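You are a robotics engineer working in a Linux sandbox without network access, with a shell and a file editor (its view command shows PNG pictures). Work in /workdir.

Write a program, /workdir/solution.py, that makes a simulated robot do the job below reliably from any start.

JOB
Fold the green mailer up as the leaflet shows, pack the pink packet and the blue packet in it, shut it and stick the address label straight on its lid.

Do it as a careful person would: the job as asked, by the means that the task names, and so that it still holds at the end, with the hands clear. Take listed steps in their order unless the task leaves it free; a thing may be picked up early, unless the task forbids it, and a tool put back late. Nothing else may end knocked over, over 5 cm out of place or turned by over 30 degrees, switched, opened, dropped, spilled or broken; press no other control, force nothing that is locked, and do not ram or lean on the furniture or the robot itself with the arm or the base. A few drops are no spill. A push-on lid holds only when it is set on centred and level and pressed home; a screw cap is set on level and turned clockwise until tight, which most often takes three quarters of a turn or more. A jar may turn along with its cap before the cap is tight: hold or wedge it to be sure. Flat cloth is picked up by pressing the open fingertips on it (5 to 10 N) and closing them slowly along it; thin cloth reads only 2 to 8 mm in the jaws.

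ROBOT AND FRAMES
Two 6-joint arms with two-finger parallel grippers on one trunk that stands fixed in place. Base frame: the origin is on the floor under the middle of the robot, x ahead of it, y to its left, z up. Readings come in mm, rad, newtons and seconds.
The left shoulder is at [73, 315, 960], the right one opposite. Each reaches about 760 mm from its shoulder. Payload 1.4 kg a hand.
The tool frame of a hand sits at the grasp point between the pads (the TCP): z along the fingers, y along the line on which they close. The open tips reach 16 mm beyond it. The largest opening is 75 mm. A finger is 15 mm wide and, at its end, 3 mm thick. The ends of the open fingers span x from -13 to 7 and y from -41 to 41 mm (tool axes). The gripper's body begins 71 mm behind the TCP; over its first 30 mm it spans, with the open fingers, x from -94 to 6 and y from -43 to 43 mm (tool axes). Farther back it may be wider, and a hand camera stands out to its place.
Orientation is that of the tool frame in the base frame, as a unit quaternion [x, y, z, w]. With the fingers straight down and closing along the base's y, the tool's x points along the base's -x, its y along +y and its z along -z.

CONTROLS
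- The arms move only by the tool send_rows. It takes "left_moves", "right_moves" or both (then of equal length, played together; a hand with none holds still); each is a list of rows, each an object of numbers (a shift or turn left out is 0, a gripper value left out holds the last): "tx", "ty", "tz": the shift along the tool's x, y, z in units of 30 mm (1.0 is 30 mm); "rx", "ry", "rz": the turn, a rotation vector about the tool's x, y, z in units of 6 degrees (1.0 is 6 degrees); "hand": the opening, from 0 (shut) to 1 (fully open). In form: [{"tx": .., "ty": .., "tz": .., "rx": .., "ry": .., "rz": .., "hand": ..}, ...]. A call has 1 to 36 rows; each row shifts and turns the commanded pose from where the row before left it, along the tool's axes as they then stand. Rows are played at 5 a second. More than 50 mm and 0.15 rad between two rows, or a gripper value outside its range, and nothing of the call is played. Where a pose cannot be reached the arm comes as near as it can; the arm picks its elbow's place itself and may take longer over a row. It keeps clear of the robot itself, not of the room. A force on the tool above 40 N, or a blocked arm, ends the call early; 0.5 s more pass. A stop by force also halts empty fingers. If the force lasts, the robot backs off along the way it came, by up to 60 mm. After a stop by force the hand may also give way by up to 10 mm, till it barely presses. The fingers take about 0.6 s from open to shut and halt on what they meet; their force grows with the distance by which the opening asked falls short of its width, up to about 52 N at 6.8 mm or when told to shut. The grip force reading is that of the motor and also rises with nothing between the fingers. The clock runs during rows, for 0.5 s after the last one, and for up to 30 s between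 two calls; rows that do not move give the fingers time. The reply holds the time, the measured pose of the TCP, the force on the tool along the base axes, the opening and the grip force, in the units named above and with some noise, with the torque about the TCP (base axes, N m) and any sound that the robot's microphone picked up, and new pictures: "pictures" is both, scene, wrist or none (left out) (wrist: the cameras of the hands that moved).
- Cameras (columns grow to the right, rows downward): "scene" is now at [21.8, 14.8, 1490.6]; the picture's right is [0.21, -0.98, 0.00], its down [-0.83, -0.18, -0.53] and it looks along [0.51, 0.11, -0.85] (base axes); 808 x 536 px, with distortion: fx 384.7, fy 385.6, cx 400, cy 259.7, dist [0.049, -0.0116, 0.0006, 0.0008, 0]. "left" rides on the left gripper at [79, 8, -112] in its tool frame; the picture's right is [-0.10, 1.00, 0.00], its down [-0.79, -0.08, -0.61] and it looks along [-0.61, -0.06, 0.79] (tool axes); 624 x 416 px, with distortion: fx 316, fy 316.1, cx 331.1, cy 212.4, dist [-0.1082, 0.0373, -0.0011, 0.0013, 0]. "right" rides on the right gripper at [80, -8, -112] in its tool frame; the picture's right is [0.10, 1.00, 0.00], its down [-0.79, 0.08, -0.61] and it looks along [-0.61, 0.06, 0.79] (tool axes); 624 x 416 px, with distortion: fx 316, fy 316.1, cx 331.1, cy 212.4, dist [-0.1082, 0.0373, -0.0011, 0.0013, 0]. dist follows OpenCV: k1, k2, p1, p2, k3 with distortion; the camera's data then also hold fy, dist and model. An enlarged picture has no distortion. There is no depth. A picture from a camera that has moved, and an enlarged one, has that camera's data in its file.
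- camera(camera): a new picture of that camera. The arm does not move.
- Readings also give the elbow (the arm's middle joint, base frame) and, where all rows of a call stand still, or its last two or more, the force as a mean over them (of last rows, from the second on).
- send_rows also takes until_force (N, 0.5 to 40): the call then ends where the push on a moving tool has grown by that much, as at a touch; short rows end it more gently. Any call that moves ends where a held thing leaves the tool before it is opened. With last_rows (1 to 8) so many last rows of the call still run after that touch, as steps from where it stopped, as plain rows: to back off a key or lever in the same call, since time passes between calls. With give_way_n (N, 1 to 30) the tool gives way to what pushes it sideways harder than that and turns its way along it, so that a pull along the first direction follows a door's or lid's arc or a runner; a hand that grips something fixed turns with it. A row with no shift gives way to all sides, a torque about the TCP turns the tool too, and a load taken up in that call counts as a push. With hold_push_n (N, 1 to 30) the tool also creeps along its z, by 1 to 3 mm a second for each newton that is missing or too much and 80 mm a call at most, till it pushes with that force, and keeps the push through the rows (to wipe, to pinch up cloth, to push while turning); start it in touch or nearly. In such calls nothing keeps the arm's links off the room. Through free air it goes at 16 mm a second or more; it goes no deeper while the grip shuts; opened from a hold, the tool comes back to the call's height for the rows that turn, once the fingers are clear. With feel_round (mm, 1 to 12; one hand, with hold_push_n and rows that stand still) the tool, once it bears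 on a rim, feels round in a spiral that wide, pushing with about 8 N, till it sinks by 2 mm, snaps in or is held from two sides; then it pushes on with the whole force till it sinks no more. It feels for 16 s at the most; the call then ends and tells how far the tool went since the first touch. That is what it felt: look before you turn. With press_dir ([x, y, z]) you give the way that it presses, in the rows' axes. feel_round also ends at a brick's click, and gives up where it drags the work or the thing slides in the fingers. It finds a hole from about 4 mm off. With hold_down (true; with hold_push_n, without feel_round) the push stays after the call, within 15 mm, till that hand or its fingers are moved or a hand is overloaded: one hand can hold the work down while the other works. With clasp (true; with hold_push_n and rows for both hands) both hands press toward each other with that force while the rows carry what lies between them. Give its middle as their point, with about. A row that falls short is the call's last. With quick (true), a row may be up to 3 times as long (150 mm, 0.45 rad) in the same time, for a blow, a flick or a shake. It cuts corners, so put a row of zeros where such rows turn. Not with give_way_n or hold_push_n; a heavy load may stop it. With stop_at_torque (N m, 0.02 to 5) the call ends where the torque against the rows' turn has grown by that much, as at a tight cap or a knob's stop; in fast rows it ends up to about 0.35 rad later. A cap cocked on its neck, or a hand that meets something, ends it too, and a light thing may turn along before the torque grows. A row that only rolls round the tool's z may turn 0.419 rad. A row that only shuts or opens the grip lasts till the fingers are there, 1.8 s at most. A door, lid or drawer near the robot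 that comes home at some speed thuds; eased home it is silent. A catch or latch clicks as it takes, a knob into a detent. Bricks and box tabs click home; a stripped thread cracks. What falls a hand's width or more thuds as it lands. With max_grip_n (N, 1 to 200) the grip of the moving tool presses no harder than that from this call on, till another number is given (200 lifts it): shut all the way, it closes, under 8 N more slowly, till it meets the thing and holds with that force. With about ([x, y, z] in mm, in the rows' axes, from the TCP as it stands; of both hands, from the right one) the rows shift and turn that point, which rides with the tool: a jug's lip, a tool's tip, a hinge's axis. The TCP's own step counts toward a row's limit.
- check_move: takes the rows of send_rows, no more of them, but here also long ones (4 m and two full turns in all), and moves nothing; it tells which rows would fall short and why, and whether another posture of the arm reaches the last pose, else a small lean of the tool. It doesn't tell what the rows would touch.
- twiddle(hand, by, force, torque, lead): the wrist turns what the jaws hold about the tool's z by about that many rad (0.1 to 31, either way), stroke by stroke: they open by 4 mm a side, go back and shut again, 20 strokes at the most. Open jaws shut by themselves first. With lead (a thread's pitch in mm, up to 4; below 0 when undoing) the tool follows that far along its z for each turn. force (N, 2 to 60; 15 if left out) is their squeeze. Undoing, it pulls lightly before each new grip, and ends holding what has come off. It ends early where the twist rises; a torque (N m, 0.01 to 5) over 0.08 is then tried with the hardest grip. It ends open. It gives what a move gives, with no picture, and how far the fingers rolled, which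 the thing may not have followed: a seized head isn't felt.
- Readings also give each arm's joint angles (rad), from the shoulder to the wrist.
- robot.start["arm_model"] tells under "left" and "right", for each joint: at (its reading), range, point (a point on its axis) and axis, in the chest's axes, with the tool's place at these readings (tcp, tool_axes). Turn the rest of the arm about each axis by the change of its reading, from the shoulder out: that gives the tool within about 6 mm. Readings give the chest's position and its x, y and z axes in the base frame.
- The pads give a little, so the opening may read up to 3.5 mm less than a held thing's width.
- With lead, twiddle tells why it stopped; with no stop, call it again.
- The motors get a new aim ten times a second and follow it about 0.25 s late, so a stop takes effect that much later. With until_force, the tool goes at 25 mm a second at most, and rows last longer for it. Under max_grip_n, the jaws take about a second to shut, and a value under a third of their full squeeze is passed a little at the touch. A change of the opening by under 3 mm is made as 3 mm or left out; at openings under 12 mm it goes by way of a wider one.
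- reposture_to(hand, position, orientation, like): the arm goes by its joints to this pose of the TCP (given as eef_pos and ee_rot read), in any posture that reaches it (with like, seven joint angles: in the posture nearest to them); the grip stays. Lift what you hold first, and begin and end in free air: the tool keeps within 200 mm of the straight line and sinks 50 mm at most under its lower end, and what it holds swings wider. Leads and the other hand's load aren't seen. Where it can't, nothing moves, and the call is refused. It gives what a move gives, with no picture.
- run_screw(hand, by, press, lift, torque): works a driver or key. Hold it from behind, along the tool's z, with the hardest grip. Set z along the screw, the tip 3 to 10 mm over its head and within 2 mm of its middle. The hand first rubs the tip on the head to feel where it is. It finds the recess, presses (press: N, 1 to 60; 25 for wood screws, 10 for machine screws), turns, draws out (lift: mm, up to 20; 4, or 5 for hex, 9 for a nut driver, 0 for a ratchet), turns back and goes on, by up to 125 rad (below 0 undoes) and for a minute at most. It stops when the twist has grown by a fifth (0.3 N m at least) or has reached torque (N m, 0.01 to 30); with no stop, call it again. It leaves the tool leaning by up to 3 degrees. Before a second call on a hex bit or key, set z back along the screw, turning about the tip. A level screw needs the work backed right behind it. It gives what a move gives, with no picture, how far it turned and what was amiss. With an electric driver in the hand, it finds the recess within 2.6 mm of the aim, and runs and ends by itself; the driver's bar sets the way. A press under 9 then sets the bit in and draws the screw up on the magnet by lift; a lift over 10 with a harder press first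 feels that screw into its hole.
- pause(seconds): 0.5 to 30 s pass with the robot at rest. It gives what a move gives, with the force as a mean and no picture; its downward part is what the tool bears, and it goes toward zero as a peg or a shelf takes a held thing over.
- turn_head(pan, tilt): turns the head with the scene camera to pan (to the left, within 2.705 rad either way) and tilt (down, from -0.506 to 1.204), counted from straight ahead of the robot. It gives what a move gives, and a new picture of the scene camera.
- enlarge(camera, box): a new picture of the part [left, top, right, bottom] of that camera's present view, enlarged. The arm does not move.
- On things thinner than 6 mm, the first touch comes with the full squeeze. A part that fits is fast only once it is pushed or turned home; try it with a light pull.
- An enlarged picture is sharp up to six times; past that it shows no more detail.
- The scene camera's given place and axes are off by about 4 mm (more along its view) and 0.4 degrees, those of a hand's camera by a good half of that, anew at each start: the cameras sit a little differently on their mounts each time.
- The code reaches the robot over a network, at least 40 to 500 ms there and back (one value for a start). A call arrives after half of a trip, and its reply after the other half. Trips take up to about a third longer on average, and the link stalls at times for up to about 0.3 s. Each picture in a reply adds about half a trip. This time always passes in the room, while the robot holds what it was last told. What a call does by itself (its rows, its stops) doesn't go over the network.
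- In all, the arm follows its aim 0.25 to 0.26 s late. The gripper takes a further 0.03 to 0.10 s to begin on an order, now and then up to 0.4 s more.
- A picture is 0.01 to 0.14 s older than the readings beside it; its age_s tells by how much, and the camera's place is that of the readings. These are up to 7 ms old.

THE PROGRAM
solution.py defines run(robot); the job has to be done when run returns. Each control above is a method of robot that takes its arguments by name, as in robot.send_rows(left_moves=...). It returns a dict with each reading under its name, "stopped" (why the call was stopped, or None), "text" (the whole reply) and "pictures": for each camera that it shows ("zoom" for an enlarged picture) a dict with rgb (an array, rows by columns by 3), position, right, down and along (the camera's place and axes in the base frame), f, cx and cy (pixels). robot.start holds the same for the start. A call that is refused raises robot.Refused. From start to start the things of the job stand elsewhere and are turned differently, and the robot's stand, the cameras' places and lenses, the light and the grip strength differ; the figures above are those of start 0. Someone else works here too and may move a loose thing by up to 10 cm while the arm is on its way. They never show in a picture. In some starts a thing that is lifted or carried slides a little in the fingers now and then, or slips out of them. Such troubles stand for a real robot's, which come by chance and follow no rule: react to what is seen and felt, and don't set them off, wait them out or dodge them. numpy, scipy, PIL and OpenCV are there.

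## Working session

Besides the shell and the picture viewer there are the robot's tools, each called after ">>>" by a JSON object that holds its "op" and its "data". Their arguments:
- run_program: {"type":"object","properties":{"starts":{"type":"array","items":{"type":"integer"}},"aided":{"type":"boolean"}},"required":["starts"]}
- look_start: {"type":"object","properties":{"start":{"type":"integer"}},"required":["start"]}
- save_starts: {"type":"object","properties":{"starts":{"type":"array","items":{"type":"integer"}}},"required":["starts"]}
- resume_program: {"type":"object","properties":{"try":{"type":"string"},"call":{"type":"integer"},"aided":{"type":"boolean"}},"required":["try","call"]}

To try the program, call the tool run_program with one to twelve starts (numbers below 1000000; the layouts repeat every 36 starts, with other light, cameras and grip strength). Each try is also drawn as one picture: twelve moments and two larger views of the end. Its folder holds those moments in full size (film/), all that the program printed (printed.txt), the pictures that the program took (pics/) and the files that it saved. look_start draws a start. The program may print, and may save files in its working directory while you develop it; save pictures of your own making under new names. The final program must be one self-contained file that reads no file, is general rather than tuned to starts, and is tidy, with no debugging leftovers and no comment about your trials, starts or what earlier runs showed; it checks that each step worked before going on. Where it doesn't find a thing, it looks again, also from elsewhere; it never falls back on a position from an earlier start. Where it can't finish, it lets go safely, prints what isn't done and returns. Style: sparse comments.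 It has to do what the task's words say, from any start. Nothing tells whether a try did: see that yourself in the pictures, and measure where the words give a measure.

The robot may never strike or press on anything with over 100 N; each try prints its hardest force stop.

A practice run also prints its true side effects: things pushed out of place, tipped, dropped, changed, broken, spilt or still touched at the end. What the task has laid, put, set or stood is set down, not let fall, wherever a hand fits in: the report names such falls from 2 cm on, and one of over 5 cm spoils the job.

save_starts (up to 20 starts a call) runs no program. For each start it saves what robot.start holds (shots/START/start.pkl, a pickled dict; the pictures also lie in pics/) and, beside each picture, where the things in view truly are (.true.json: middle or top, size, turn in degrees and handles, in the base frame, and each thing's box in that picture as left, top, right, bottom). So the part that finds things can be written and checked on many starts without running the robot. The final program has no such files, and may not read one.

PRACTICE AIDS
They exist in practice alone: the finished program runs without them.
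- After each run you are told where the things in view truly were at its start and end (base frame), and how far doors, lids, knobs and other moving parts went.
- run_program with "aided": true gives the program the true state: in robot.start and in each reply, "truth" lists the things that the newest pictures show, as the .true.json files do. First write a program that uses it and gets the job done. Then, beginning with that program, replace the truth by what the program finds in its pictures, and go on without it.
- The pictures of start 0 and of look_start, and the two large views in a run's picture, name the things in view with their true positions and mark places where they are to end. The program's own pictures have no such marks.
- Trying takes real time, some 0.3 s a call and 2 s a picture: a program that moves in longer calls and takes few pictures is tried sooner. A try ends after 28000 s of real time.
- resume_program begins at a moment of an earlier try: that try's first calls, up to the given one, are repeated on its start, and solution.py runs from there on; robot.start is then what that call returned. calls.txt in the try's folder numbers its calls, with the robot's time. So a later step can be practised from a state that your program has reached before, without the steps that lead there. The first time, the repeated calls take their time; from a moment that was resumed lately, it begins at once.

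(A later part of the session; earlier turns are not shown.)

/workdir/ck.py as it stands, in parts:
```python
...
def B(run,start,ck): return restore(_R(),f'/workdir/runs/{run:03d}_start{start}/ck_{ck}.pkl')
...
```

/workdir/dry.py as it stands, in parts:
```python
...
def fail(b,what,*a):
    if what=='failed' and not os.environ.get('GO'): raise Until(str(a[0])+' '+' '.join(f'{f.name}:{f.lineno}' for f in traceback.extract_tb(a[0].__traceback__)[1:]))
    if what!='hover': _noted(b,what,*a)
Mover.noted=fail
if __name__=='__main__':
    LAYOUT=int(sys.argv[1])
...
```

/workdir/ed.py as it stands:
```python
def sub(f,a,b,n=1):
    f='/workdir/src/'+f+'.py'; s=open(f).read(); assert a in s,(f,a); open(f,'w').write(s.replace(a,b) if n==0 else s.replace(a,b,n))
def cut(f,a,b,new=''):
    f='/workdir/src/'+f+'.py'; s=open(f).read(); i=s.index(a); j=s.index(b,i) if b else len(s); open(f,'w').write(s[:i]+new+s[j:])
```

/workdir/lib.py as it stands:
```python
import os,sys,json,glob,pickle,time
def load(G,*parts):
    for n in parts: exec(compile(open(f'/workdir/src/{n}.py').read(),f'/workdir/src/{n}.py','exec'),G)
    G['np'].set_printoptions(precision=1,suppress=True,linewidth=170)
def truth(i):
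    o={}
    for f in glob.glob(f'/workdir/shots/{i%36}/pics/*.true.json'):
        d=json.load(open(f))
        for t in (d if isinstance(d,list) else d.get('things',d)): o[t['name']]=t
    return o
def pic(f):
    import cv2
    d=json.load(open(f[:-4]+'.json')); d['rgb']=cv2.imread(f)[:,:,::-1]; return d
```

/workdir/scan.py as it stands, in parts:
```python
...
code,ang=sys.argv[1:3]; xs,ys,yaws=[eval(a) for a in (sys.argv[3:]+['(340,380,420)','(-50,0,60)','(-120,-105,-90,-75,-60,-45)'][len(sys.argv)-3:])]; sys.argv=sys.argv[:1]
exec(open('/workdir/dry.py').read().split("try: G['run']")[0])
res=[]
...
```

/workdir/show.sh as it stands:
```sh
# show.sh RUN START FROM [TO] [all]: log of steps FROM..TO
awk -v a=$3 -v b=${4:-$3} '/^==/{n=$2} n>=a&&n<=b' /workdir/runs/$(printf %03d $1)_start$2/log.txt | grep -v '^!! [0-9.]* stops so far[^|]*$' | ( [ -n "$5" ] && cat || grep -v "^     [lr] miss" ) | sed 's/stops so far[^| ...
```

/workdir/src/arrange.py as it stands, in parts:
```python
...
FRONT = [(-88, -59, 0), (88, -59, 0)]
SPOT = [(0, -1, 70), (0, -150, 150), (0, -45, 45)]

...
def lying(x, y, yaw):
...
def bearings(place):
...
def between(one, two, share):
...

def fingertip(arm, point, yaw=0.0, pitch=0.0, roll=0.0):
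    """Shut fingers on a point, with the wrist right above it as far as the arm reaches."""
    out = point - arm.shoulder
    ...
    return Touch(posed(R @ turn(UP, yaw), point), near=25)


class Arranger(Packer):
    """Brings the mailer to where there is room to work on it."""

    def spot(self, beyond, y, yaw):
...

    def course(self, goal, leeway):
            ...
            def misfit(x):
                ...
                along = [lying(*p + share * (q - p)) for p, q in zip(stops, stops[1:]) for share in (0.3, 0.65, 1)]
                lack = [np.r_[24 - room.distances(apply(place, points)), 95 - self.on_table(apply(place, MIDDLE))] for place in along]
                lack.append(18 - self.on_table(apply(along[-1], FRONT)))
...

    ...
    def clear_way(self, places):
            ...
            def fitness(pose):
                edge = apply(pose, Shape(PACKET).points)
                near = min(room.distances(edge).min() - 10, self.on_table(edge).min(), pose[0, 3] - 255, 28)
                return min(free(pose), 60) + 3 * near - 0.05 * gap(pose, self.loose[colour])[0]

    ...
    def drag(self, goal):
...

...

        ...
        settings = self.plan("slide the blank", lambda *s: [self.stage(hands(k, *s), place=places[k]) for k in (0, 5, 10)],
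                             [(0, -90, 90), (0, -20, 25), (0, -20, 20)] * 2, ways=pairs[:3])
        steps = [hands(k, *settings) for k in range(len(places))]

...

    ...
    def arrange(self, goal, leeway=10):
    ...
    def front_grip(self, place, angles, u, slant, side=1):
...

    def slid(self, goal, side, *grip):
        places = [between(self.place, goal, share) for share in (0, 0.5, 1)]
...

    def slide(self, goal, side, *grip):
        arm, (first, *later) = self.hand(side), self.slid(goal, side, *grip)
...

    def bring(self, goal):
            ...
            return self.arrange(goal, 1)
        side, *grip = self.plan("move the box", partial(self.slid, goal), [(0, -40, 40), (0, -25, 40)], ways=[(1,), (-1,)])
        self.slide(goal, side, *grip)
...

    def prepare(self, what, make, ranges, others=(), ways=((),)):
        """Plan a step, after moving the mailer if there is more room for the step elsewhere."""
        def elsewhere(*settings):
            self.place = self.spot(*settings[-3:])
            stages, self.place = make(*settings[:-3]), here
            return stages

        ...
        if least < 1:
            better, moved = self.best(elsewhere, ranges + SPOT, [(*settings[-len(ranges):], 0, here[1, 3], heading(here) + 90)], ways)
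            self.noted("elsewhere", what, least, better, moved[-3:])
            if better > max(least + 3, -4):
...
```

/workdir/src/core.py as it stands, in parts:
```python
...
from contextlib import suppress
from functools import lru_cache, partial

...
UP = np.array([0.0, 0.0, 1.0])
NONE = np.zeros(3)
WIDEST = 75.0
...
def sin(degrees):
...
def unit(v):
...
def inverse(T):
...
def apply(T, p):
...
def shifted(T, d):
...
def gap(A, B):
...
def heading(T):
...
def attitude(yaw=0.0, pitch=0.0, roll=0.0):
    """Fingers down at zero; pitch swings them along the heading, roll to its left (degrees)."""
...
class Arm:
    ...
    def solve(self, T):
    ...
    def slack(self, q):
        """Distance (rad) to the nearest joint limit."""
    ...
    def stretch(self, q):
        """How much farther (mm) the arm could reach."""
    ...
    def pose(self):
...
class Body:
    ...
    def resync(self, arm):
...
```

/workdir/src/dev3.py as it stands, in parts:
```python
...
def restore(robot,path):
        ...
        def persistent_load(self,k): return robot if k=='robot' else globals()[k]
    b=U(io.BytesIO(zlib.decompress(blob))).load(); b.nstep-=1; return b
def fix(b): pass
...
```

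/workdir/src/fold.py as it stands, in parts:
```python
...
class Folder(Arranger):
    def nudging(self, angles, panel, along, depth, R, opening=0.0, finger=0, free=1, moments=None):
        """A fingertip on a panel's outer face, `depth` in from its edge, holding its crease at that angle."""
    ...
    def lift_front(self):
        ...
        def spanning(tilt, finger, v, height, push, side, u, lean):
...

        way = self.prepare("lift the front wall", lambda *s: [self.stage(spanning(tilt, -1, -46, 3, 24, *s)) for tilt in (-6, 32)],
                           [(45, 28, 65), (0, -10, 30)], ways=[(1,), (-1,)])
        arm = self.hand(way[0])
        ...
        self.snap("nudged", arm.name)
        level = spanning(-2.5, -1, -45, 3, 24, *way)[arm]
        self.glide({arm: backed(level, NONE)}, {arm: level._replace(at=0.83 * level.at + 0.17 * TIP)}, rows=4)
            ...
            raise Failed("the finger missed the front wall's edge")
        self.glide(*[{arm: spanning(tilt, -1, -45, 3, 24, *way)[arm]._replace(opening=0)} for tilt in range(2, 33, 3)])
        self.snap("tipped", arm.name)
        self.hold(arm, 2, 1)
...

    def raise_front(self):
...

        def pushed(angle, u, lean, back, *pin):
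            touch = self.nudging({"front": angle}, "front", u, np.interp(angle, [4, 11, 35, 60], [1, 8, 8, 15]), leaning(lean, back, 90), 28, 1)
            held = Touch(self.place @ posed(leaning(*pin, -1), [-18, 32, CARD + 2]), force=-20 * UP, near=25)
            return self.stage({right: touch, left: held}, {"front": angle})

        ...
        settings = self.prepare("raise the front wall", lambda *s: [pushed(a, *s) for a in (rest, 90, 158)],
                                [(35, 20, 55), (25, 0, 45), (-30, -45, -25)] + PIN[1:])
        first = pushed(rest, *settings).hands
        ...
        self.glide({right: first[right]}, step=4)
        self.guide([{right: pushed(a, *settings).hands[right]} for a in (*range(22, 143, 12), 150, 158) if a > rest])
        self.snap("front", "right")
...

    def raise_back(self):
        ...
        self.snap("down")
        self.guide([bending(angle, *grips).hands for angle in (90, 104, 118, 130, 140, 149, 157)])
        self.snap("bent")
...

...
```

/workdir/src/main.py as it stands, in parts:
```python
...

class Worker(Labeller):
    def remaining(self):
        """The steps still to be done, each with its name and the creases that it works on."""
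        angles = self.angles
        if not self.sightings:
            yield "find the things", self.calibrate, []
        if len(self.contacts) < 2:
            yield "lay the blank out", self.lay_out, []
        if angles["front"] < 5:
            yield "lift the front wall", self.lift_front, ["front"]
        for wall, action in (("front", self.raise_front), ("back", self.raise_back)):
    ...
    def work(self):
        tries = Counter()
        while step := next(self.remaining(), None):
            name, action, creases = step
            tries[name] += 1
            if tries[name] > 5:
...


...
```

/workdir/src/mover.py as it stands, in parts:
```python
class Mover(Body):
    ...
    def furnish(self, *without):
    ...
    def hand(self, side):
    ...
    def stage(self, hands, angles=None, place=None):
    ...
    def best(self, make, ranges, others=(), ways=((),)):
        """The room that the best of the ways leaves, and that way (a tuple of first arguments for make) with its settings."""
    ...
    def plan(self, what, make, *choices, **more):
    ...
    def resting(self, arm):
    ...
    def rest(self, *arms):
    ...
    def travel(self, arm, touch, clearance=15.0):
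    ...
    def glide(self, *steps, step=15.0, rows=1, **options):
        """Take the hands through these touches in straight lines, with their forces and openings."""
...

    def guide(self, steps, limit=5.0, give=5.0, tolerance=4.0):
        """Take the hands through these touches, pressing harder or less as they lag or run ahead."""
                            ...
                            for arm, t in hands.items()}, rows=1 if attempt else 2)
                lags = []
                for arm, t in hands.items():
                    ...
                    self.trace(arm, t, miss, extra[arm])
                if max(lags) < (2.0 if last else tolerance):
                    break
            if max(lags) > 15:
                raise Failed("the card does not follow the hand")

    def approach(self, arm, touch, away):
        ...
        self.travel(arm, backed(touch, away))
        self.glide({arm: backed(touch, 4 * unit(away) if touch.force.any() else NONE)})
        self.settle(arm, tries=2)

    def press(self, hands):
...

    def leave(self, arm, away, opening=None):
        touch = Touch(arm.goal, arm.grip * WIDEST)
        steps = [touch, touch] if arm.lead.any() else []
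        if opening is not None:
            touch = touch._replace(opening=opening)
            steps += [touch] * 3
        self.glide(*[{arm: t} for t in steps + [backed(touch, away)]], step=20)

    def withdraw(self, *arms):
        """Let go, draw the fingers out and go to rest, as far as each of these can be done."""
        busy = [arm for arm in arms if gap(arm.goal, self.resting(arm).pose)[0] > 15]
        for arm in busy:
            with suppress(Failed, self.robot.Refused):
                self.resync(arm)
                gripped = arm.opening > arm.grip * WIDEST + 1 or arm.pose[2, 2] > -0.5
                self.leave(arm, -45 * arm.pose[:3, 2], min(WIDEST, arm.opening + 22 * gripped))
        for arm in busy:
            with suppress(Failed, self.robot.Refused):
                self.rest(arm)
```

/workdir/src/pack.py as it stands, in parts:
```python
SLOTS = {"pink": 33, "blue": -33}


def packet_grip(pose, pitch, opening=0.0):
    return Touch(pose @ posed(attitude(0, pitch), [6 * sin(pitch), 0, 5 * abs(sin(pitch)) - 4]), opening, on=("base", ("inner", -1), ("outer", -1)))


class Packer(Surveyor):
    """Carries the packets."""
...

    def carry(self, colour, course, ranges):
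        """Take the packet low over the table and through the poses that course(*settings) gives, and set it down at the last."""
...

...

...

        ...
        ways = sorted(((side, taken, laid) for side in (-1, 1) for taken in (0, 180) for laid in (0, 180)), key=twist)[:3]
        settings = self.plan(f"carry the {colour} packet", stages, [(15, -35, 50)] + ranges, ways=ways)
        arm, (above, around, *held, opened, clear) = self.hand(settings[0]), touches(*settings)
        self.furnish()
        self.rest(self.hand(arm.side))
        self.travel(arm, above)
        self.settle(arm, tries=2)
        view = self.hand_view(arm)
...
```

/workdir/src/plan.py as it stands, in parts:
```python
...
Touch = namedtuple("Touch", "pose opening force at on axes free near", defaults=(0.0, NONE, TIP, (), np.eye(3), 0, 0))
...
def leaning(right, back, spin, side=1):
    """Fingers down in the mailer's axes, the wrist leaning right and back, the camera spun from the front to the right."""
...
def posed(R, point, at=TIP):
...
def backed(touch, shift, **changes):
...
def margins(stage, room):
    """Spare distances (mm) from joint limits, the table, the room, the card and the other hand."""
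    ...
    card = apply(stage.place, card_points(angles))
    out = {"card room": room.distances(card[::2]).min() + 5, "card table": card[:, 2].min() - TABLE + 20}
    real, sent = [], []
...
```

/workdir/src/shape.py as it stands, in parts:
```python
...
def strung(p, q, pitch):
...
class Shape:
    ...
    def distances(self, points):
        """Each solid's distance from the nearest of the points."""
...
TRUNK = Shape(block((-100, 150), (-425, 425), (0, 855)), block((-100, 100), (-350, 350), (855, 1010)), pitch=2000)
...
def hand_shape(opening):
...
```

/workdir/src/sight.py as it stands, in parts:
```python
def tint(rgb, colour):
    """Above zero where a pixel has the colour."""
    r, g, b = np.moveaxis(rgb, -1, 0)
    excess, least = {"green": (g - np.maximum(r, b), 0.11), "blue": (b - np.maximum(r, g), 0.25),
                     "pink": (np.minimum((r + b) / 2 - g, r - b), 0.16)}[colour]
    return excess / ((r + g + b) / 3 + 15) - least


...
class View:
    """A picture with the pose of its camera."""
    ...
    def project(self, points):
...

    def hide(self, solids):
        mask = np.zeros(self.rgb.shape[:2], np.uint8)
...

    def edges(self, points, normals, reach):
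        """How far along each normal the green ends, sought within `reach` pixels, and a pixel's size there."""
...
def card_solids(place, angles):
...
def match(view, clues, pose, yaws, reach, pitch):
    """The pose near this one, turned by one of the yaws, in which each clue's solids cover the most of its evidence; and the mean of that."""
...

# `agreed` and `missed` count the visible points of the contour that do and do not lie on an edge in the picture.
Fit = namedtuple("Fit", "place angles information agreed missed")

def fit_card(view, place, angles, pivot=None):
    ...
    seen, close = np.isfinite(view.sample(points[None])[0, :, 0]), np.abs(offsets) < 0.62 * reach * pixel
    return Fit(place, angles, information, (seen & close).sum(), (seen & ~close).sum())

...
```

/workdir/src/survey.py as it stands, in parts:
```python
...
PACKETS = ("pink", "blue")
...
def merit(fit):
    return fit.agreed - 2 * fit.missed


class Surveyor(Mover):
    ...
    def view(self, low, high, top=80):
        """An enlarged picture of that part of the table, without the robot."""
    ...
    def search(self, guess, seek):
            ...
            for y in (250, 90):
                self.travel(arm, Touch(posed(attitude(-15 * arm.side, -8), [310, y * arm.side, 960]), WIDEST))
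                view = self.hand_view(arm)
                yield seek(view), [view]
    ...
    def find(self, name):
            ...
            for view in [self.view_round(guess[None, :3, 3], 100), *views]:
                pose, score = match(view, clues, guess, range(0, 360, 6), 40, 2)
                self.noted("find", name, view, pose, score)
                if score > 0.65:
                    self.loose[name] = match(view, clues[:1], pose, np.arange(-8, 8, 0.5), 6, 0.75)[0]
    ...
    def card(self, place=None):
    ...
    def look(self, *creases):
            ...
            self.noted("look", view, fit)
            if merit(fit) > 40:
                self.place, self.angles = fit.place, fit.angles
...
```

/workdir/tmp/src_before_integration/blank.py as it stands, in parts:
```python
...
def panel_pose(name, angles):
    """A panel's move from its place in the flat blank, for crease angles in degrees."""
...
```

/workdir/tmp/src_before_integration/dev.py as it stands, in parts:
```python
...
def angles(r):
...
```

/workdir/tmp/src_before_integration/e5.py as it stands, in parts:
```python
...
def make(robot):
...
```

View /workdir/tmp/a.png

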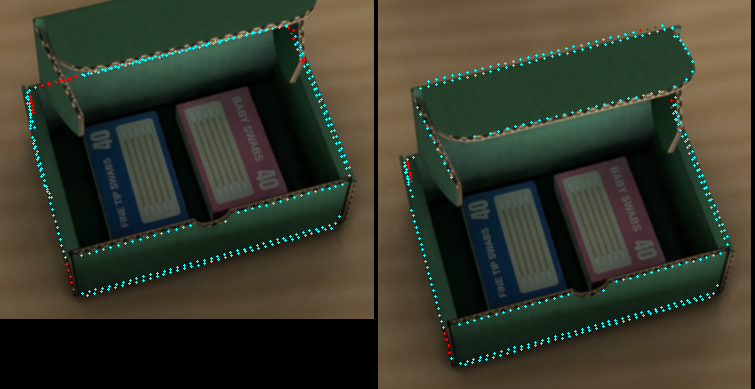

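```bash
cd /workdir && cat > tmp/t.py <<'E'
exec(open('/workdir/ck.py').read())
import glob,json
for i in range(36):
    p=pic(f'/workdir/shots/{i}/pics/000_scene.png'); v=View(p,np.eye(4)); t=truth(i); o=[]
    for c in PACKETS:
        k=tint(v.rgb,c)+{'blue':.25,'pink':.16}[c]
        if c+' packet' not in t: continue
        x,y=v.project(np.array(t[c+' packet']['centre'])).astype(int); on=k[max(y-22,0):y+22,max(x-26,0):x+26].copy(); k[max(y-30,0):y+30,max(x-35,0):x+35]=-1
        off=cv2.erode(k[200:400,100:640],np.ones((3,3)))
        o.append('%.2f %.2f/%.2f'%(*np.percentile(on,[93,85]),np.sort(off.ravel())[-40]))
    print(i,*o,end=' | ' if i%3<2 else '\n')
E
python3 tmp/t.py; sh show.sh 78 3 1 12 | grep -v sight | cut -c1-190 | head -70
```

```text
0 0.30 0.24/0.04 0.27 0.15/-0.09 | 1 0.24 0.16/0.03 0.38 0.23/0.06 | 2 0.07 0.02/0.03 0.44 0.31/0.06
3 0.28 0.21/0.05 0.25 0.01/0.03 | 4 0.03 0.03/0.04 0.26 -0.01/-0.00 | 5 0.28 0.23/0.05 0.28 0.12/-0.01
6 0.26 0.20/0.01 0.31 0.20/0.04 | 7 0.24 0.18/0.02 0.36 0.24/0.07 | 8 0.25 0.17/0.02 0.12 0.03/0.08
9 0.27 0.22/0.04 0.33 0.19/0.00 | 10 0.27 0.24/0.03 0.15 -0.05/-0.00 | 11 0.14 0.05/0.03 0.25 0.14/-0.02
12 0.32 0.29/0.04 0.07 -0.03/0.02 | 13 0.26 0.21/0.04 0.23 0.09/0.03 | 14 0.22 0.16/0.04 -0.00 -0.01/0.04
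15 0.21 0.13/0.04 0.00 -0.01/0.01 | 16 0.25 0.16/0.04 0.20 -0.08/-0.00 | 17 0.30 0.27/0.04 0.19 0.03/0.05
18 0.28 0.22/0.03 0.30 0.08/0.01 | 19 0.26 0.17/0.05 -0.07 -0.08/-0.01 | 20 0.29 0.23/0.06 0.39 0.29/0.04
21 0.15 0.06/0.05 0.40 0.31/0.07 | 22 0.26 0.23/0.01 0.09 0.08/0.10 | 23 0.30 0.25/0.04 0.14 0.01/0.07
24 0.29 0.23/0.04 -0.08 -0.10/-0.02 | 25 0.26 0.20/0.04 -0.05 -0.07/-0.02 | 26 0.23 0.13/0.01 0.20 -0.01/0.01
27 0.29 0.25/0.02 -0.05 -0.07/-0.01 | 28 0.22 0.09/0.03 0.32 0.22/-0.00 | 29 0.17 0.10/0.05 0.31 0.11/0.08
30 0.27 0.24/0.00 0.26 0.04/0.04 | 31 0.25 0.15/0.03 0.23 0.01/-0.04 | 32 0.24 0.20/0.02 0.30 0.10/0.02
33 0.32 0.28/0.06 0.11 -0.09/-0.07 | 34 0.28 0.19/0.05 0.36 0.02/0.05 | 35 0.29 0.22/0.03 0.28 0.12/-0.06
== 1 lay the blank out | call 58 t 120.3 real 144 cpu 6
  course [(60, [[450, -91, -88], [424, -66, -97]])]
  find s029 blue [361, 177, 749] -41 1.28 true [358, 181, 749] -41
  plan carry the blue packet [-1, 0, 0, 15, 0] {}
  hover s030 blue [359, 181, 749] -41 0.97 true [358, 181, 749] -41
* s031 set [419, -120, 742] -89  open [49.6, 0.0]
  find s032 blue [356, 305, 747] 2 1.22 true [351, 305, 749] 2
  find s033 pink [243, 88, 749] 16 1.32 true [240, 92, 749] 17
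  plan carry the pink packet [-1, 0, 0, -18, 0] {}
  hover s034 pink [283, 126, 749] 25 0.40 true [304, 143, 749] 16
FAILED the pink packet was moved
* s035 failed [419, -120, 742] -89  open [67.8, 0.0]
  look s036 338 1 [421, -125, 740] -90 true [419, -120, 742] -89 
== 2 lay the blank out | call 84 t 171.9 real 198 cpu 7
  course [(60, [[450, -91, -88], [424, -66, -97]])]
  find s037 pink [283, 128, 749] 70 0.98 true [304, 143, 749] 16
  plan carry the pink packet [-1, 180, 0, 3, -1] {}
  hover s038 pink [305, 146, 749] 38 1.14 true [304, 143, 749] 16
FAILED the pink packet was moved
* s039 failed [419, -120, 742] -89  open [67.7, 0.0]
  look s040 338 1 [421, -125, 740] -90 true [419, -120, 742] -89 
== 3 lay the blank out | call 93 t 189.8 real 215 cpu 8
  course [(60, [[450, -91, -88], [424, -66, -97]])]
  find s041 pink [307, 140, 749] -166 1.35 true [304, 143, 749] 16
  plan carry the pink packet [-1, 180, 0, 3, -1] {}
  hover s042 pink [309, 141, 749] -164 1.34 true [304, 143, 749] 16
* s043 set [419, -120, 742] -89  open [49.6, 0.0]
  find s044 pink [282, 390, 747] 2 1.53 true [279, 392, 749] 2
  plan slide the blank [7, 1, 0, 0, 0, 0, 0, 0] {}
  look s045 341 0 [401, -98, 740] -88 true [398, -93, 742] -88 
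  course [(39, [[424, -71, -95]])]
  plan slide the blank [7, 1, 0, 0, 0, 0, 0, 0] {}
  look s046 341 0 [374, -70, 740] -93 true [372, -65, 742] -93 
  course [(41, [[424, -74, -95]])]
  adjusted max 1.4 rms [0.1 0.8 0.6 0.9 0.5 0.9 0.7 0.3 0.7 0.9 0.7 0.7 0.7 0.8 1.1 0.5 1.1 0.5 0.6 1.1 0.8]
  look s047 341 0 [375, -70, 740] -93 true [372, -65, 742] -93 
== 4 lift the front wall | call 135 t 299.7 real 341 cpu 11
  plan lift the front wall [1, 45, 0] {}
* s048 nudged [374, -65, 742] -93  open [0.0, 72.4]
* s049 shut [375, -65, 741] -93  open [0.0, 71.2]
!! 327.1 stopped in row 11 (right hand): the force on the tool passed its limit at 40 N (the readings are from after the stop)
FAILED a hand was stopped
* s050 failed [377, -65, 742] -93 front=14 open [0.0, 61.0]
  look s051 339 0 [380, -70, 740] -93 true [377, -65, 742] -93 
== 5 raise the front wall | call 150 t 334.4 real 388 cpu 11
  elsewhere raise the front wall -6.0 11.0 [ 33. -74.   1.]
  course [(55, [[453, -82, -90]])]
  plan slide the blank [6, 1, 0, 0, 0, 0, 0, 0] {}
  look s052 339 0 [400, -80, 740] -91 true [398, -75, 742] -91 
  course [(46, [[453, -81, -90]])]
  plan raise the front wall [36, 40, -25, 41, 15, 103] {}
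  glance s053 263 9 [400, -80, 740] -91 true [398, -75, 741] -91 front=14
!! 377.7 stopped in row 3 (right hand): the force on the tool passed its limit at 52 N (the readings are from after the stop)
FAILED a hand was stopped
* s054 failed [398, -76, 741] -91 front=11 open [0.0, 27.9]
  look s055 339 0 [400, -80, 740] -91 true [398, -76, 742] -91 
== 6 raise the front wall | call 170 t 393.2 real 452 cpu 16
  plan raise the front wall [40, 29, -25, 41, 20, 74] {}
  glance s056 255 7 [400, -81, 740] -91 true [398, -76, 741] -91 front=11
!! 413.3 stopped in row 3 (right hand): the force on the tool passed its limit at 40 N (the readings are from after the stop)
FAILED a hand was stopped
* s057 failed [398, -76, 741] -91 front=10 open [0.0, 28.1]
  look s058 340 0 [400, -81, 740] -91 true [398, -76, 742] -91 
== 7 raise the front wall | call 184 t 427.9 real 493 cpu 18
  plan raise the front wall [29, 25, -25, 40, 18, 65] {}
  glance s059 246 5 [400, -81, 740] -91 true [397, -76, 741] -91 front=10
!! 447.6 stopped in row 3 (right hand): the force on the tool passed its limit at 40 N (the readings are from after the stop)
FAILED a hand was stopped
* s060 failed [397, -76, 741] -91 front=10 open [0.0, 28.1]
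  look s061 340 0 [400, -81, 740] -91 true [397, -76, 742] -91 
```

```bash
cd /workdir && sed -n 160,168p runs/078_start3/calls.txt | cut -c1-260; cat > tmp/t.py <<'E'
exec(open('/workdir/ck.py').read())
b=B(78,3,6)
for rest,s in((14,(36,40,-25)),(11,(40,29,-25))):
  for d in (8,4,1):
    t=b.nudging({'front':rest},'front',s[0],d,leaning(s[1],s[2],90),28,1); P=apply(inverse(b.place)@t.pose,hand_shape(28).solids[0][:4]); Q=apply(inverse(b.place)@t.pose,hand_shape(28).solids[1][:4])
    print(rest,d,P[:,1:].round(1).tolist(),Q[:,2].min(),apply(panel_pose('front',{'front':rest}),[0,-122.2,0]))
E
python3 tmp/t.py; python3 mont.py runs/078_start3/s054* runs/078_start3/s050* -c 2 -w 600
```

```text
160 368.4 s send_rows
161 370.2 s send_rows
162 370.6 s enlarge
163 375.9 s send_rows
164 377.7 s send_rows
165 378.1 s enlarge
166 380.6 s send_rows
167 382.7 s send_rows
168 387.8 s send_rows
14 8 [[-118.5, 7.9], [-120.8, 7.1], [-118.5, 0.5], [-120.8, -0.3]] 9.570624497591654 [   0.  -120.7   15.3]
14 4 [[-119.6, 11.8], [-121.8, 11.0], [-119.6, 4.4], [-121.8, 3.6]] 13.43658926860097 [   0.  -120.7   15.3]
14 1 [[-120.3, 14.7], [-122.6, 13.9], [-120.3, 7.3], [-122.6, 6.5]] 16.33606284685787 [   0.  -120.7   15.3]
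11 8 [[-118.6, 4.6], [-120.9, 3.6], [-118.6, -1.0], [-120.9, -1.9]] 9.324727928401547 [   0.  -121.3   12.1]
11 4 [[-119.8, 8.4], [-122.0, 7.5], [-119.8, 2.8], [-122.0, 1.9]] 13.168840622751862 [   0.  -121.3   12.1]
11 1 [[-120.6, 11.3], [-122.8, 10.4], [-120.6, 5.7], [-122.8, 4.8]] 16.051925143514598 [   0.  -121.3   12.1]
```

View /workdir/tmp/a.png

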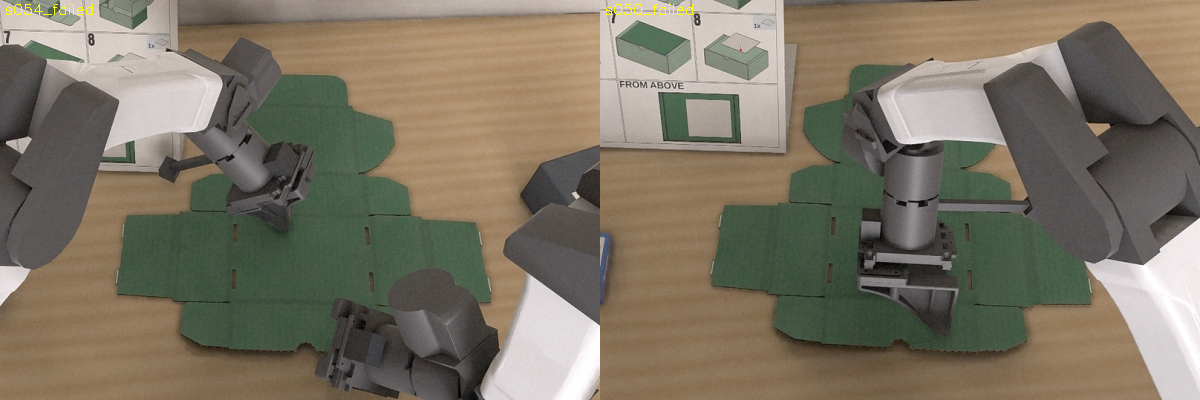

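```bash
cd /workdir && cat > tmp/e.py <<'E'
exec(open('/workdir/ed.py').read())
sub('sight','(b - np.maximum(r, g), 0.25)','(b - np.maximum(r, g), 0.16)'); sub('sight','r - b), 0.16)','r - b), 0.13)')
sub('sight','''# `agreed` and `missed` count the visible points of the contour that do and do not lie on an edge in the picture.
Fit = namedtuple("Fit", "place angles information agreed missed")''','''# `agreed` and `missed` count the visible points of the contour that do and do not lie on an edge in the picture;
# `stray` is the green area (cm2) that the fit leaves unexplained.
Fit = namedtuple("Fit", "place angles information agreed missed stray")''')
sub('sight','''    return Fit(place, angles, information, (seen & close).sum(), (seen & ~close).sum())''','''    stray = (view.green & ~view.covered(card_solids(place, angles))).sum() * pixel.mean() ** 2 / 100
    return Fit(place, angles, information, (seen & close).sum(), (seen & ~close).sum(), stray)''')
cut('sight','    def hide(self, solids):','    def edges(','''    def covered(self, solids):
        mask = np.zeros(self.rgb.shape[:2], np.uint8)
        for points in solids:
            if ((points - self.eye) @ self.pose[:3, 2]).min() > 30:
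                cv2.fillConvexPoly(mask, cv2.convexHull(self.project(points).astype(np.int32)), 1)
        return cv2.dilate(mask, np.ones((11, 11))) > 0

    def hide(self, solids):
        self.rgb[self.covered(solids)] = np.nan

    @cached_property
    def green(self):
        return tint(self.rgb, "green") > 0

''')
sub('core','from functools import lru_cache','from functools import cached_property, lru_cache')
sub('survey','''    return fit.agreed - 2 * fit.missed
''','''    return fit.agreed - 2 * fit.missed - 3 * fit.stray


def sound(fit):
    return fit.agreed - 2 * fit.missed > 40
''')
sub('survey','merit(fit) > 40','sound(fit)',0)
sub('survey','''                pose, score = match(view, clues, guess, range(0, 360, 6), 40, 2)
''','''                pose, score = match(view, clues, guess, range(0, 360, 6), 60, 2)
''')
sub('survey','if score > 0.65:','if score > 0.65 and gap(pose, guess)[0] < 45:')
sub('mover','''        self.glide({arm: backed(touch, 4 * unit(away) if touch.force.any() else NONE)})
''','''        self.glide(*[{arm: backed(touch, (left + 4 * touch.force.any()) * unit(away))} for left in (9, 4, 0)])
''')
sub('fold','''[self.stage(spanning(tilt, -1, -46, 3, 24, *s)) for tilt in (-6, 32)],
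                           [(45, 28, 65), (0, -10, 30)]''','''[self.stage(spanning(*state, *s)) for state in states],
                           [(45, 28, 65), (0, -10, 30)]''')
sub('fold','''        way = self.prepare("lift''','''        states = (-6, 1, -131, 44, 0), (-2.5, -1, -45, 3, 23), (29, -1, -45, 3, 23)
        way = self.prepare("lift''')
sub('fold','level = spanning(-2.5, -1, -45, 3, 24, *way)[arm]','level = spanning(*states[1], *way)[arm]')
sub('fold','''        self.glide(*[{arm: spanning(tilt, -1, -45, 3, 24, *way)[arm]._replace(opening=0)} for tilt in range(2, 33, 3)])
''','''        with suppress(Failed):
            self.glide(*[{arm: spanning(tilt, *states[2][1:], *way)[arm]._replace(opening=0)} for tilt in range(2, 30, 3)])
''')
cut('fold','        def pushed(angle, u, lean','            held = Touch','''        def pushed(angle, u, entry, lean, back, *pin):
            lean, depth = np.interp(angle, [22, 80], [entry, lean]), np.interp(angle, [3, 16, 35, 60], [0, 8, 8, 15])
            touch = self.nudging({"front": angle}, "front", u, depth - 6 * abs(sin(lean)) * (angle < 20), leaning(lean, back, 90), 32, 1)
''')
sub('fold','[(35, 20, 55), (25, 0, 45), (-30, -45, -25)]','[(35, 20, 55), (0, -15, 25), (25, 0, 45), (-30, -45, -25)]')
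sub('main','''        if angles["front"] < 5:
''','''        if angles["front"] < 12.5 - 1.5 * self.tries["lift the front wall"]:
''')
sub('main','''        tries = Counter()
''','');sub('main','tries[name]','self.tries[name]',0)
sub('main','''class Worker(Labeller):
''','''class Worker(Labeller):
    def __init__(self, robot):
        super().__init__(robot)
        self.tries = Counter()

''')
sub('dev3','b.nstep-=1; return b','b.nstep-=1; b.tries=Counter(); b.furnish(); return b')
E
python3 tmp/e.py; sh show.sh 78 3 9 14 all | grep -v sight | cut -c1-190 | tail -50
```

```text
* s069 broken [387, -91, 792] -79 tilt 58 Lfe=-42 Lo=2 Rfe=-42 back=58 front=46 open [0.0, 2.0]
* s070 lifted [250, -94, 872] -75 tilt 47 Lfe=-42 Rfe=-42 back=24 front=60 open [0.0, 2.0]
* s071 down [356, -96, 742] -79 tilt 1 Lfe=-42 Rfe=-42 back=69 front=83 lid=12 open [2.4, 2.0]
     l miss [ 7.5 -5.7 -6.2] F [ 3.7 -2.5  0. ] extra [0.7] read [ 2.5 -7.6 -2.1]
     r miss [ 3.8 -2.3 -0.5] F [ 3.7 -0.  -1. ] extra [0.4] read [ 6.7 -1.6 -7.7]
     l miss [ 3.8 -6.  -8.6] F [ 3.7 -2.5  0. ] extra [1.1] read [ 1.8 -8.5  3.2]
     r miss [ 3.4 -2.5 -0.3] F [ 3.7 -0.  -1. ] extra [0.8] read [ 5.9 -0.2 -2.5]
     l miss [ -3.4  -6.4 -12.9] F [ 5.7 -1.1  0. ] extra [0.8] read [ 4.6 -3.7  0.9]
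     r miss [-6.3 -3.1 -2. ] F [ 5.2 -0.  -1. ] extra [0.1] read [2.1 0.5 3.8]
     l miss [ -3.8  -6.  -12.8] F [ 5.7 -1.1  0. ] extra [0.4] read [ 4.7 -1.6 -0.9]
     r miss [-6.3 -2.1 -2.1] F [ 5.2 -0.  -1. ] extra [-0.6] read [0.1 1.1 2.5]
     l miss [ -4.7  -5.5 -12.6] F [ 5.7 -1.1  0. ] extra [0.] read [ 3.9 -3.9  0.2]
     r miss [-6.7 -3.2 -1.9] F [ 5.2 -0.  -1. ] extra [-1.3] read [3.1 0.2 1.4]
     l miss [ -0.2  -4.7 -12.4] F [7. 0. 0.] extra [-0.] read [ 4.3 -4.1  0.4]
     r miss [-7.1 -4.7 -4.1] F [ 6.2 -0.  -1. ] extra [-2.1] read [ 0.9  0.7 -0.5]
     l miss [ -1.   -4.8 -12.8] F [7. 0. 0.] extra [-0.1] read [ 5.  -5.   1.8]
     r miss [-6.8 -3.9 -3.9] F [ 6.2 -0.  -1. ] extra [-2.9] read [ 3.2 -0.1  0.3]
     l miss [ -1.7  -4.2 -12.4] F [7. 0. 0.] extra [-0.2] read [ 5.  -3.5  2.3]
     r miss [-6.5 -4.8 -3.7] F [ 6.2 -0.  -1. ] extra [-3.6] read [1.2 1.1 1. ]
     l miss [ -0.8  -2.9 -13.7] F [7. 0. 0.] extra [-0.3] read [ 8.4 -9.8  2.7]
     r miss [-7.4 -5.3 -5.8] F [ 5.3 -0.  -1. ] extra [-4.4] read [-1.3  3.  -1.4]
     l miss [ -2.1  -3.9 -14.9] F [7. 0. 0.] extra [-0.5] read [ 6.  -8.7  1.9]
     r miss [-6.3 -5.1 -6.2] F [ 5.3 -0.  -1. ] extra [-5.] read [-1.4  2.1  2.8]
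     l miss [ -2.2  -4.3 -15.1] F [7. 0. 0.] extra [-0.7] read [ 6.3 -4.9  0.5]
     r miss [-6.8 -5.4 -6.3] F [ 5.3 -0.  -1. ] extra [-5.] read [-3.3  3.6  2.9]
     l miss [  4.6  -4.3 -14.6] F [ 9.5 -0.   0. ] extra [-0.3] read [13.2 -9.   3. ]
     r miss [-6.  -6.7 -7. ] F [ 6.1 -0.  -1. ] extra [-5.] read [-2.2  3.4  1. ]
     l miss [  3.   -4.9 -15.1] F [ 9.5 -0.   0. ] extra [-0.] read [11.8 -9.4  1.7]
     r miss [-5.3 -6.3 -6.4] F [ 6.1 -0.  -1. ] extra [-5.] read [-2.   1.4  1. ]
     l miss [  1.4  -5.5 -15.4] F [ 9.5 -0.   0. ] extra [0.1] read [ 9.6 -4.9  1.3]
     r miss [-5.3 -6.3 -6.3] F [ 6.1 -0.  -1. ] extra [-5.] read [0.1 2.1 0.3]
     l miss [  9.5  -6.4 -17.9] F [10.9  0.   0. ] extra [0.9] read [ 18.1 -10.4   6.6]
     r miss [-4.4 -7.3 -6.7] F [ 5.6 -0.  -1. ] extra [-5.] read [ 0.1 -1.8 -4.7]
     l miss [  7.1  -6.6 -17.6] F [10.9  0.   0. ] extra [1.5] read [17.8 -9.3  4.3]
     r miss [-4.2 -7.4 -6.6] F [ 5.6 -0.  -1. ] extra [-5.] read [-1.1 -1.1 -4.7]
     l miss [  3.5  -6.9 -17.4] F [10.9  0.   0. ] extra [1.8] read [16.3 -9.9  3.7]
     r miss [-4.1 -7.4 -6.5] F [ 5.6 -0.  -1. ] extra [-5.] read [-0.5 -1.  -5.1]
     l miss [ 10.7  -5.7 -18. ] F [10.9 -0.   0. ] extra [2.8] read [ 20.1 -10.2   8.4]
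     r miss [-4.9 -7.5 -8.3] F [ 4.3 -0.  -1. ] extra [-5.] read [ 0.5 -1.3 -8. ]
     l miss [  8.6  -6.3 -17.3] F [10.9 -0.   0. ] extra [3.5] read [ 20.8 -10.7   3.7]
     r miss [-4.9 -7.5 -8.3] F [ 4.3 -0.  -1. ] extra [-5.] read [-1.5 -0.3 -5.8]
     l miss [  5.8  -6.5 -17.2] F [10.9 -0.   0. ] extra [4.] read [20.4 -9.6  3.6]
     r miss [-4.9 -7.5 -8.3] F [ 4.3 -0.  -1. ] extra [-5.] read [-1.6 -0.8 -5.8]
!! 704.1 stopped in row 1 (left hand): the arm was blocked
FAILED a hand was stopped
* s072 failed [366, -105, 746] -83 tilt 4 Lbe=-43 Lfe=-37 Rfe=-37 back=150 front=61 lid=-28 open [2.0, 2.0]
  look s073 0 280 [302, -160, 740] -56 true [201, 360, 917] -16 tilt 57 Lbe=-28(2) Lfe=-35(-42) back=86(105) front=86(95)
  look s074 20 88 [163, 256, 740] 42 true [201, 360, 917] -16 tilt 57 Lbe=-28(1) Lfe=-35(-42) back=86(0) front=86(108)
  look s075 50 88 [371, 307, 740] 23 true [223, 316, 867] -35 tilt 66 Lbe=-28(6) Lfe=-35(-45) Rbe=-29(1) back=101(53) front=86(65)
GAVE UP the left arm does not reach (joints [0.62, 0.51, 1.23, 1.56, 1.55, 0.33])
```

```bash
cd /workdir && cat > tmp/e.py <<'E'
exec(open('/workdir/ed.py').read())
cut('mover','    def guide(self','                lags = []','''    def guide(self, steps, limit=5.0, give=5.0, tolerance=4.0, optional=0):
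        """Take the hands through these touches, pressing harder or less as they lag or run ahead; the last may be optional."""
        slip = {arm: np.zeros(3) for arm in steps[0]}
        extra = {arm: np.zeros(3) for arm in steps[0]}
        sent = []
        for hands, left in zip(steps, range(len(steps))[::-1]):
            for attempt in range(3 if left else 6):
                sent.append({arm: t._replace(pose=shifted(t.pose, slip[arm] @ t.axes), force=t.force + extra[arm] @ t.axes)
                             for arm, t in hands.items()})
                try:
                    self.glide(sent[-1], rows=1 if attempt else 2)
                except Failed:
                    if left >= optional:
                        raise
                    return self.glide(sent[-3], rows=3)
''')
sub('mover','(2.0 if last else tolerance)','(tolerance if left else 2.0)')
sub('mover','if max(lags) > 15:','if max(lags) > 15 and left >= optional:')
cut('mover','    def leave(self',None,'''    def leave(self, arm, away, opening=None):
        touch = Touch(arm.goal, arm.grip * WIDEST)
        steps = [touch, touch] if arm.lead.any() else []
        if opening is not None:
            touch = touch._replace(opening=opening)
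            steps += [touch] * 3
        for shift in strung(NONE, away, 20)[1:]:
            spare = margins(self.stage({arm: backed(touch, shift)}), self.room)
            if min(spare[arm.name + " trunk"], spare[arm.name + " room"]) < -8 or arm.slack(arm.solve(shifted(touch.pose, shift))) < -0.02:
                break
            steps.append(backed(touch, shift))
        self.glide(*[{arm: t} for t in steps or [touch]], step=20)

    def withdraw(self, *arms):
        """Let go, draw the fingers out and go to rest, as far as each of these can be done."""
        busy = [arm for arm in arms if gap(arm.goal, self.resting(arm).pose)[0] > 15]
        for arm in sorted(busy, key=lambda arm: -arm.pose[2, 3]):
            with suppress(Failed, self.robot.Refused):
                self.resync(arm)
                gripped = arm.opening > arm.grip * WIDEST + 1
                away = np.maximum(-90 * arm.pose[:3, 2], [-90, -90, -10])
                self.leave(arm, away, min(WIDEST, arm.opening + gripped * (22 if away[2] > 45 else 55)))
        for arm in busy:
            with suppress(Failed, self.robot.Refused):
                self.travel(arm, self.resting(arm)._replace(opening=arm.grip * WIDEST))
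''')
sub('fold','150, 158) if a > rest])','150, 158) if a > rest], optional=2)')
sub('fold','140, 149, 157)])','140, 149, 157)], give=10, optional=2)')
sub('survey','''                self.travel(arm, Touch(posed(attitude(-15 * arm.side, -8), [310, y * arm.side, 960]), WIDEST))
''','''                self.travel(arm, Touch(posed(attitude(-25 * arm.side, 4), [290, y * arm.side, 945]), WIDEST))
''')
E
python3 tmp/e.py; nproc; cat > dryall.sh <<'E'
# dryall.sh [layouts]: dry runs in parallel, prints the last line of each
mkdir -p /workdir/tmp/dry; cd /workdir; L=${@:-$(seq 0 35)}
echo $L | tr ' ' '\n' | xargs -P $(nproc) -I{} sh -c 'timeout 550 python3 dry.py {} > tmp/dry/{}.txt 2>&1'
for i in $L; do echo "$i: $(grep -c elsewhere tmp/dry/$i.txt) $(tail -1 tmp/dry/$i.txt | cut -c1-130)"; done
E
cat > tmp/t.py <<'E'
exec(open('/workdir/ck.py').read())
for s in (0,3,7):
  b=B(78,s,2)
  for a in b.arms:
    for y in(250,90): q=a.solve(posed(attitude(-25*a.side,4),[290,y*a.side,945])); print(round(a.slack(q),2),round(a.stretch(q)),end='; ')
E
python3 tmp/t.py; time sh dryall.sh 0 1 2 3 4 5 6 7 8 9 10 11
```

```text
2
0.38 186; 0.36 124; 0.38 182; 0.34 118; 0.34 184; 0.3 121; 0.31 176; 0.27 115; 0.31 181; 0.27 119; 0.37 185; 0.34 121; 0: 0 DONE 937 s cpu 37
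1: 3 STOPPED there is no room to move the box raise_back:136 prepare:188 bring:170 plan:40 approved:36
2: 0 STOPPED there is no room to carry the pink packet lay_out:136 arrange:124 clear_way:85 carry:36 plan:40 approved:36
3: 2 STOPPED there is no room to carry the pink packet pack:79 carry:36 plan:40 approved:36
4: 1 DONE 1015 s cpu 41
5: 2 STOPPED there is no room to move the box raise_back:136 prepare:188 bring:170 plan:40 approved:36
6: 2 DONE 988 s cpu 49
7: 1 DONE 965 s cpu 38
8: 0 DONE 928 s cpu 36
9: 3 STOPPED there is no room to fold an ear fold_ear:192 prepare:190 approved:36
10: 2 STOPPED there is no room to move the box raise_back:136 prepare:188 bring:170 plan:40 approved:36
11: 0 STOPPED there is no room to carry the pink packet lay_out:136 arrange:124 clear_way:85 carry:36 plan:40 approved:36
real	3m9.231s
user	5m58.366s
sys	0m0.646s
```

```bash
cd /workdir && for i in 1 2 3 5 9 10 11; do echo "--$i"; head -3 tmp/dry/$i.txt | grep -v "^=="| cut -c1-200;  tail -6 tmp/dry/$i.txt | head -5 | cut -c1-200; done
```

```text
--1
table [910, 460, 740] -6 {'pink': '[364, 213, 749] -16', 'blue': '[454, 333, 749] 12', 'feeder': '[414, -404, 815] -73'}
  plan raise the front wall [43, 9, 26, -32, 37, 4, 61] {}
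== raise the back wall [393, 12, 740] -46 329 s cpu 9
  elsewhere raise the back wall -18.0 8.0 [  11. -109.    9.]
  plan move the box [1, 0, 0] {'card room': (-7, 1)}
Could not raise the back wall: there is no room to move the box.
--2
table [948, 381, 740] -6 {'pink': '[587, 105, 749] 84', 'blue': '[511, 258, 749] 47', 'feeder': '[604, -450, 815] -104'}
  course [(43, [[419, -65, -102], [428, 10, -90]])]
  plan carry the blue packet [-1, 0, 0, 15, 0] {}
  plan carry the pink packet [-1, 180, 0, 42, 0] {'left joints': (-14, 0)}
    joints left [0.15, 1.39, 0.34, 1.35, 0.84, -1.51]
Could not lay the blank out: there is no room to carry the pink packet.
--3
table [771, 528, 740] 3 {'pink': '[240, 92, 749] 17', 'blue': '[358, 181, 749] -41', 'feeder': '[419, -448, 815] -70'}
== lock the left side [386, -50, 740] -87 609 s cpu 37
  plan roll a side wall [-11, -13, -3, 44, 0, 89] {}
== pack the pink packet [386, -50, 740] -87 663 s cpu 39
  plan carry the pink packet [-1, 0, 0, 15, 4, 4, 32] {'left trunk': (-6, 1), 'left fingers': (-2, 7)}
Could not pack the pink packet: there is no room to carry the pink packet.
--5
table [768, 639, 740] 3 {'pink': '[286, 386, 749] 111', 'blue': '[451, 397, 749] -107', 'feeder': '[395, -253, 815] -109'}
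  plan raise the front wall [20, 1, 25, -25, 36, 25, 65] {'right trunk': (5, 0)}
== raise the back wall [366, 43, 740] -99 273 s cpu 16
  elsewhere raise the back wall -67.0 6.0 [48. 36. 21.]
  plan move the box [1, 0, 0] {'card room': (-18, 2)}
Could not raise the back wall: there is no room to move the box.
--9
table [834, 500, 740] -6 {'pink': '[318, 300, 749] -88', 'blue': '[428, 393, 749] -37', 'feeder': '[453, -270, 815] -115'}
  plan fold an ear [37, 9, -74, -8, 20, 35, 0, 90] {}
== fold the right back ear [364, -76, 740] -91 370 s cpu 35
  elsewhere fold an ear -17.0 -5.0 [ 21.  74. -19.]
  plan fold an ear [38, -30, -33, 26, 22, 37, -2, 89] {'right room': (-17, 0), 'right fingers': (-2, 0)}
Could not fold the right back ear: there is no room to fold an ear.
--10
table [861, 548, 740] -3 {'pink': '[372, 278, 749] -53', 'blue': '[493, 213, 749] -2', 'feeder': '[415, -412, 815] -71'}
  plan raise the front wall [43, 8, 26, -31, 42, 18, 75] {}
== raise the back wall [366, 140, 740] -44 471 s cpu 20
  elsewhere raise the back wall -46.0 8.0 [   8. -115.    8.]
  plan move the box [1, 0, 0] {'card room': (-27, 1)}
Could not raise the back wall: there is no room to move the box.
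--11
table [807, 425, 740] -4 {'pink': '[425, 162, 749] -113', 'blue': '[298, 149, 749] 90', 'feeder': '[215, -498, 815] -83'}
table [807, 425, 740] -4 {'pink': '[425, 162, 749] -113', 'blue': '[298, 149, 749] 90', 'feeder': '[215, -498, 815] -83'}
== lay the blank out [291, -127, 740] -124 4 s cpu 0
  course [(7209, [[380, -77, -103], [425, 5, -85]])]
  plan carry the pink packet [-1, 180, 0, 15, 0] {'card room': (-18, 0)}
Could not lay the blank out: there is no room to carry the pink packet.
```

```bash
cd /workdir && cat > tmp/e.py <<'E'
exec(open('/workdir/ed.py').read())
sub('plan','room.distances(card[::2]).min() + 5','room.distances(card[::2])[len(TRUNK.solids):].min() + 5')
sub('arrange','24 - room.distances(apply(place, points)),','24 - room.distances(apply(place, points))[len(TRUNK.solids):],')
sub('arrange','pose[0, 3] - 255','pose[0, 3] - 285')
cut('arrange','    def slid(self','    def slide(self','''    def slid(self, goal, side, u, slant, *detour):
        places = [lying(*bearings(between(self.place, goal, share)) + sin(180 * share) * np.array(detour or 0)) for share in np.linspace(0, 1, 5)]
        return [self.stage({self.hand(side): self.front_grip(place, {}, u, slant, side)}, place=place) for place in places]

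''')
sub('arrange','[(0, -40, 40), (0, -25, 40)], ways','[(0, -40, 40), (0, -25, 40), *DETOUR], ways')
sub('arrange','''SPOT = [''','''DETOUR = [(0, -70, 30), (0, -90, 90), (0, -30, 30)]
SPOT = [''')
sub('arrange','stages, self.place = make(*settings[:-3]), here','stages, self.place = [self.stage({}), *make(*settings[:-3])], here')
sub('arrange','''            better, moved = self.best(elsewhere, ranges + SPOT, [(*settings[-len(ranges):], 0, here[1, 3], heading(here) + 90)], ways)
''','''            guesses = [(*guess, 0, y, 0) for y in (110, -110) for guess in ([liked for liked, _, _ in ranges], *others)]
            better, moved = self.best(elsewhere, ranges + SPOT, [(*settings[-len(ranges):], 0, here[1, 3], heading(here) + 90), *guesses], ways)
''')
sub('pack','''    def carry(self, colour, course, ranges):''','''    def rake(self, colour):
        """Draw a packet that can't be gripped where it lies toward the open, with a fingertip on its far half."""
        start = self.loose[colour]
        arm = self.hand(-start[1, 3])
        way = unit([400, 260 * arm.side, start[2, 3]] - start[:3, 3])
        top = apply(start, [22 * np.sign(-way @ start[:3, 0]), 0, 9])
        self.furnish(colour)
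        lean = self.plan(f"reach the {colour} packet", lambda *s: [self.stage({arm: fingertip(arm, top + k * way, *s)}) for k in (0, 70)], FINGERTIP)
        self.furnish()
        first, last = (fingertip(arm, top + k * way, *lean)._replace(force=k / 35 * way - 4 * UP) for k in (0, 70))
        self.press({arm: first})
        self.glide({arm: last}, step=6)
        self.leave(arm, 40 * UP)
        self.rest(arm)

    def carry(self, colour, course, ranges):''')
sub('pack','''        settings = self.plan(f"carry the {colour} packet", stages, [(15, -35, 50)] + ranges, ways=ways)
''','''        try:
            settings = self.plan(f"carry the {colour} packet", stages, [(15, -35, 50)] + ranges, ways=ways)
        except NoRoom:
            self.rake(colour)
            raise
''')
s=open('/workdir/src/arrange.py').read(); i=s.index('def fingertip'); j=s.index('class Arranger'); f=s[i:j]
cut('arrange','def fingertip','class Arranger')
sub('pack','def packet_grip',f+'def packet_grip')
sub('pack','''"blue": -33}
''','''"blue": -33}
FINGERTIP = [(0, -90, 90), (0, -20, 25), (0, -20, 20)]
''')
sub('arrange','''
                             [(0, -90, 90), (0, -20, 25), (0, -20, 20)] * 2, ways''','''
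                             FINGERTIP * 2, ways''')
s=open('/workdir/dry.py').read()
s=s.replace("if __name__","""_rake=Packer.rake
def rake(b,c):
    _rake(b,c); T=b.loose[c]; b.loose[c]=shifted(T,60*unit([400,260*np.sign(T[1,3]),T[2,3]]-T[:3,3])); b.furnish(); RAKED.append(1)
Packer.rake=rake; RAKED=[]
if __name__""").replace("and not os.environ.get('GO')","and not os.environ.get('GO') and not (RAKED and RAKED.pop())")
open('/workdir/dry.py','w').write(s)
E
python3 tmp/e.py; time sh dryall.sh 1 2 3 5 9 10 11 12 13 14 15 16 17 18 19 20 21 22
```

```text
1: 2 DONE 1028 s cpu 41
2: 2 DONE 1000 s cpu 48
3: 2 DONE 1051 s cpu 53
5: 5 DONE 1176 s cpu 88
9: 6 DONE 1059 s cpu 83
10: 2 DONE 1074 s cpu 44
11: 0 STOPPED the blank does not slide into place lay_out:130 arrange:126
12: 2 DONE 980 s cpu 48
13: 4 DONE 1059 s cpu 57
14: 3 DONE 1078 s cpu 43
15: 4 DONE 1145 s cpu 51
16: 1 Failed: five tries to pack the blue packet have failed
17: 3 DONE 1056 s cpu 58
18: 2 DONE 1061 s cpu 58
19: 3 DONE 1033 s cpu 51
20: 4 DONE 1059 s cpu 69
21: 1 DONE 1018 s cpu 38
22: 0 STOPPED the blank does not slide into place lay_out:130 arrange:126
real	7m37.457s
user	14m54.608s
sys	0m0.991s
```

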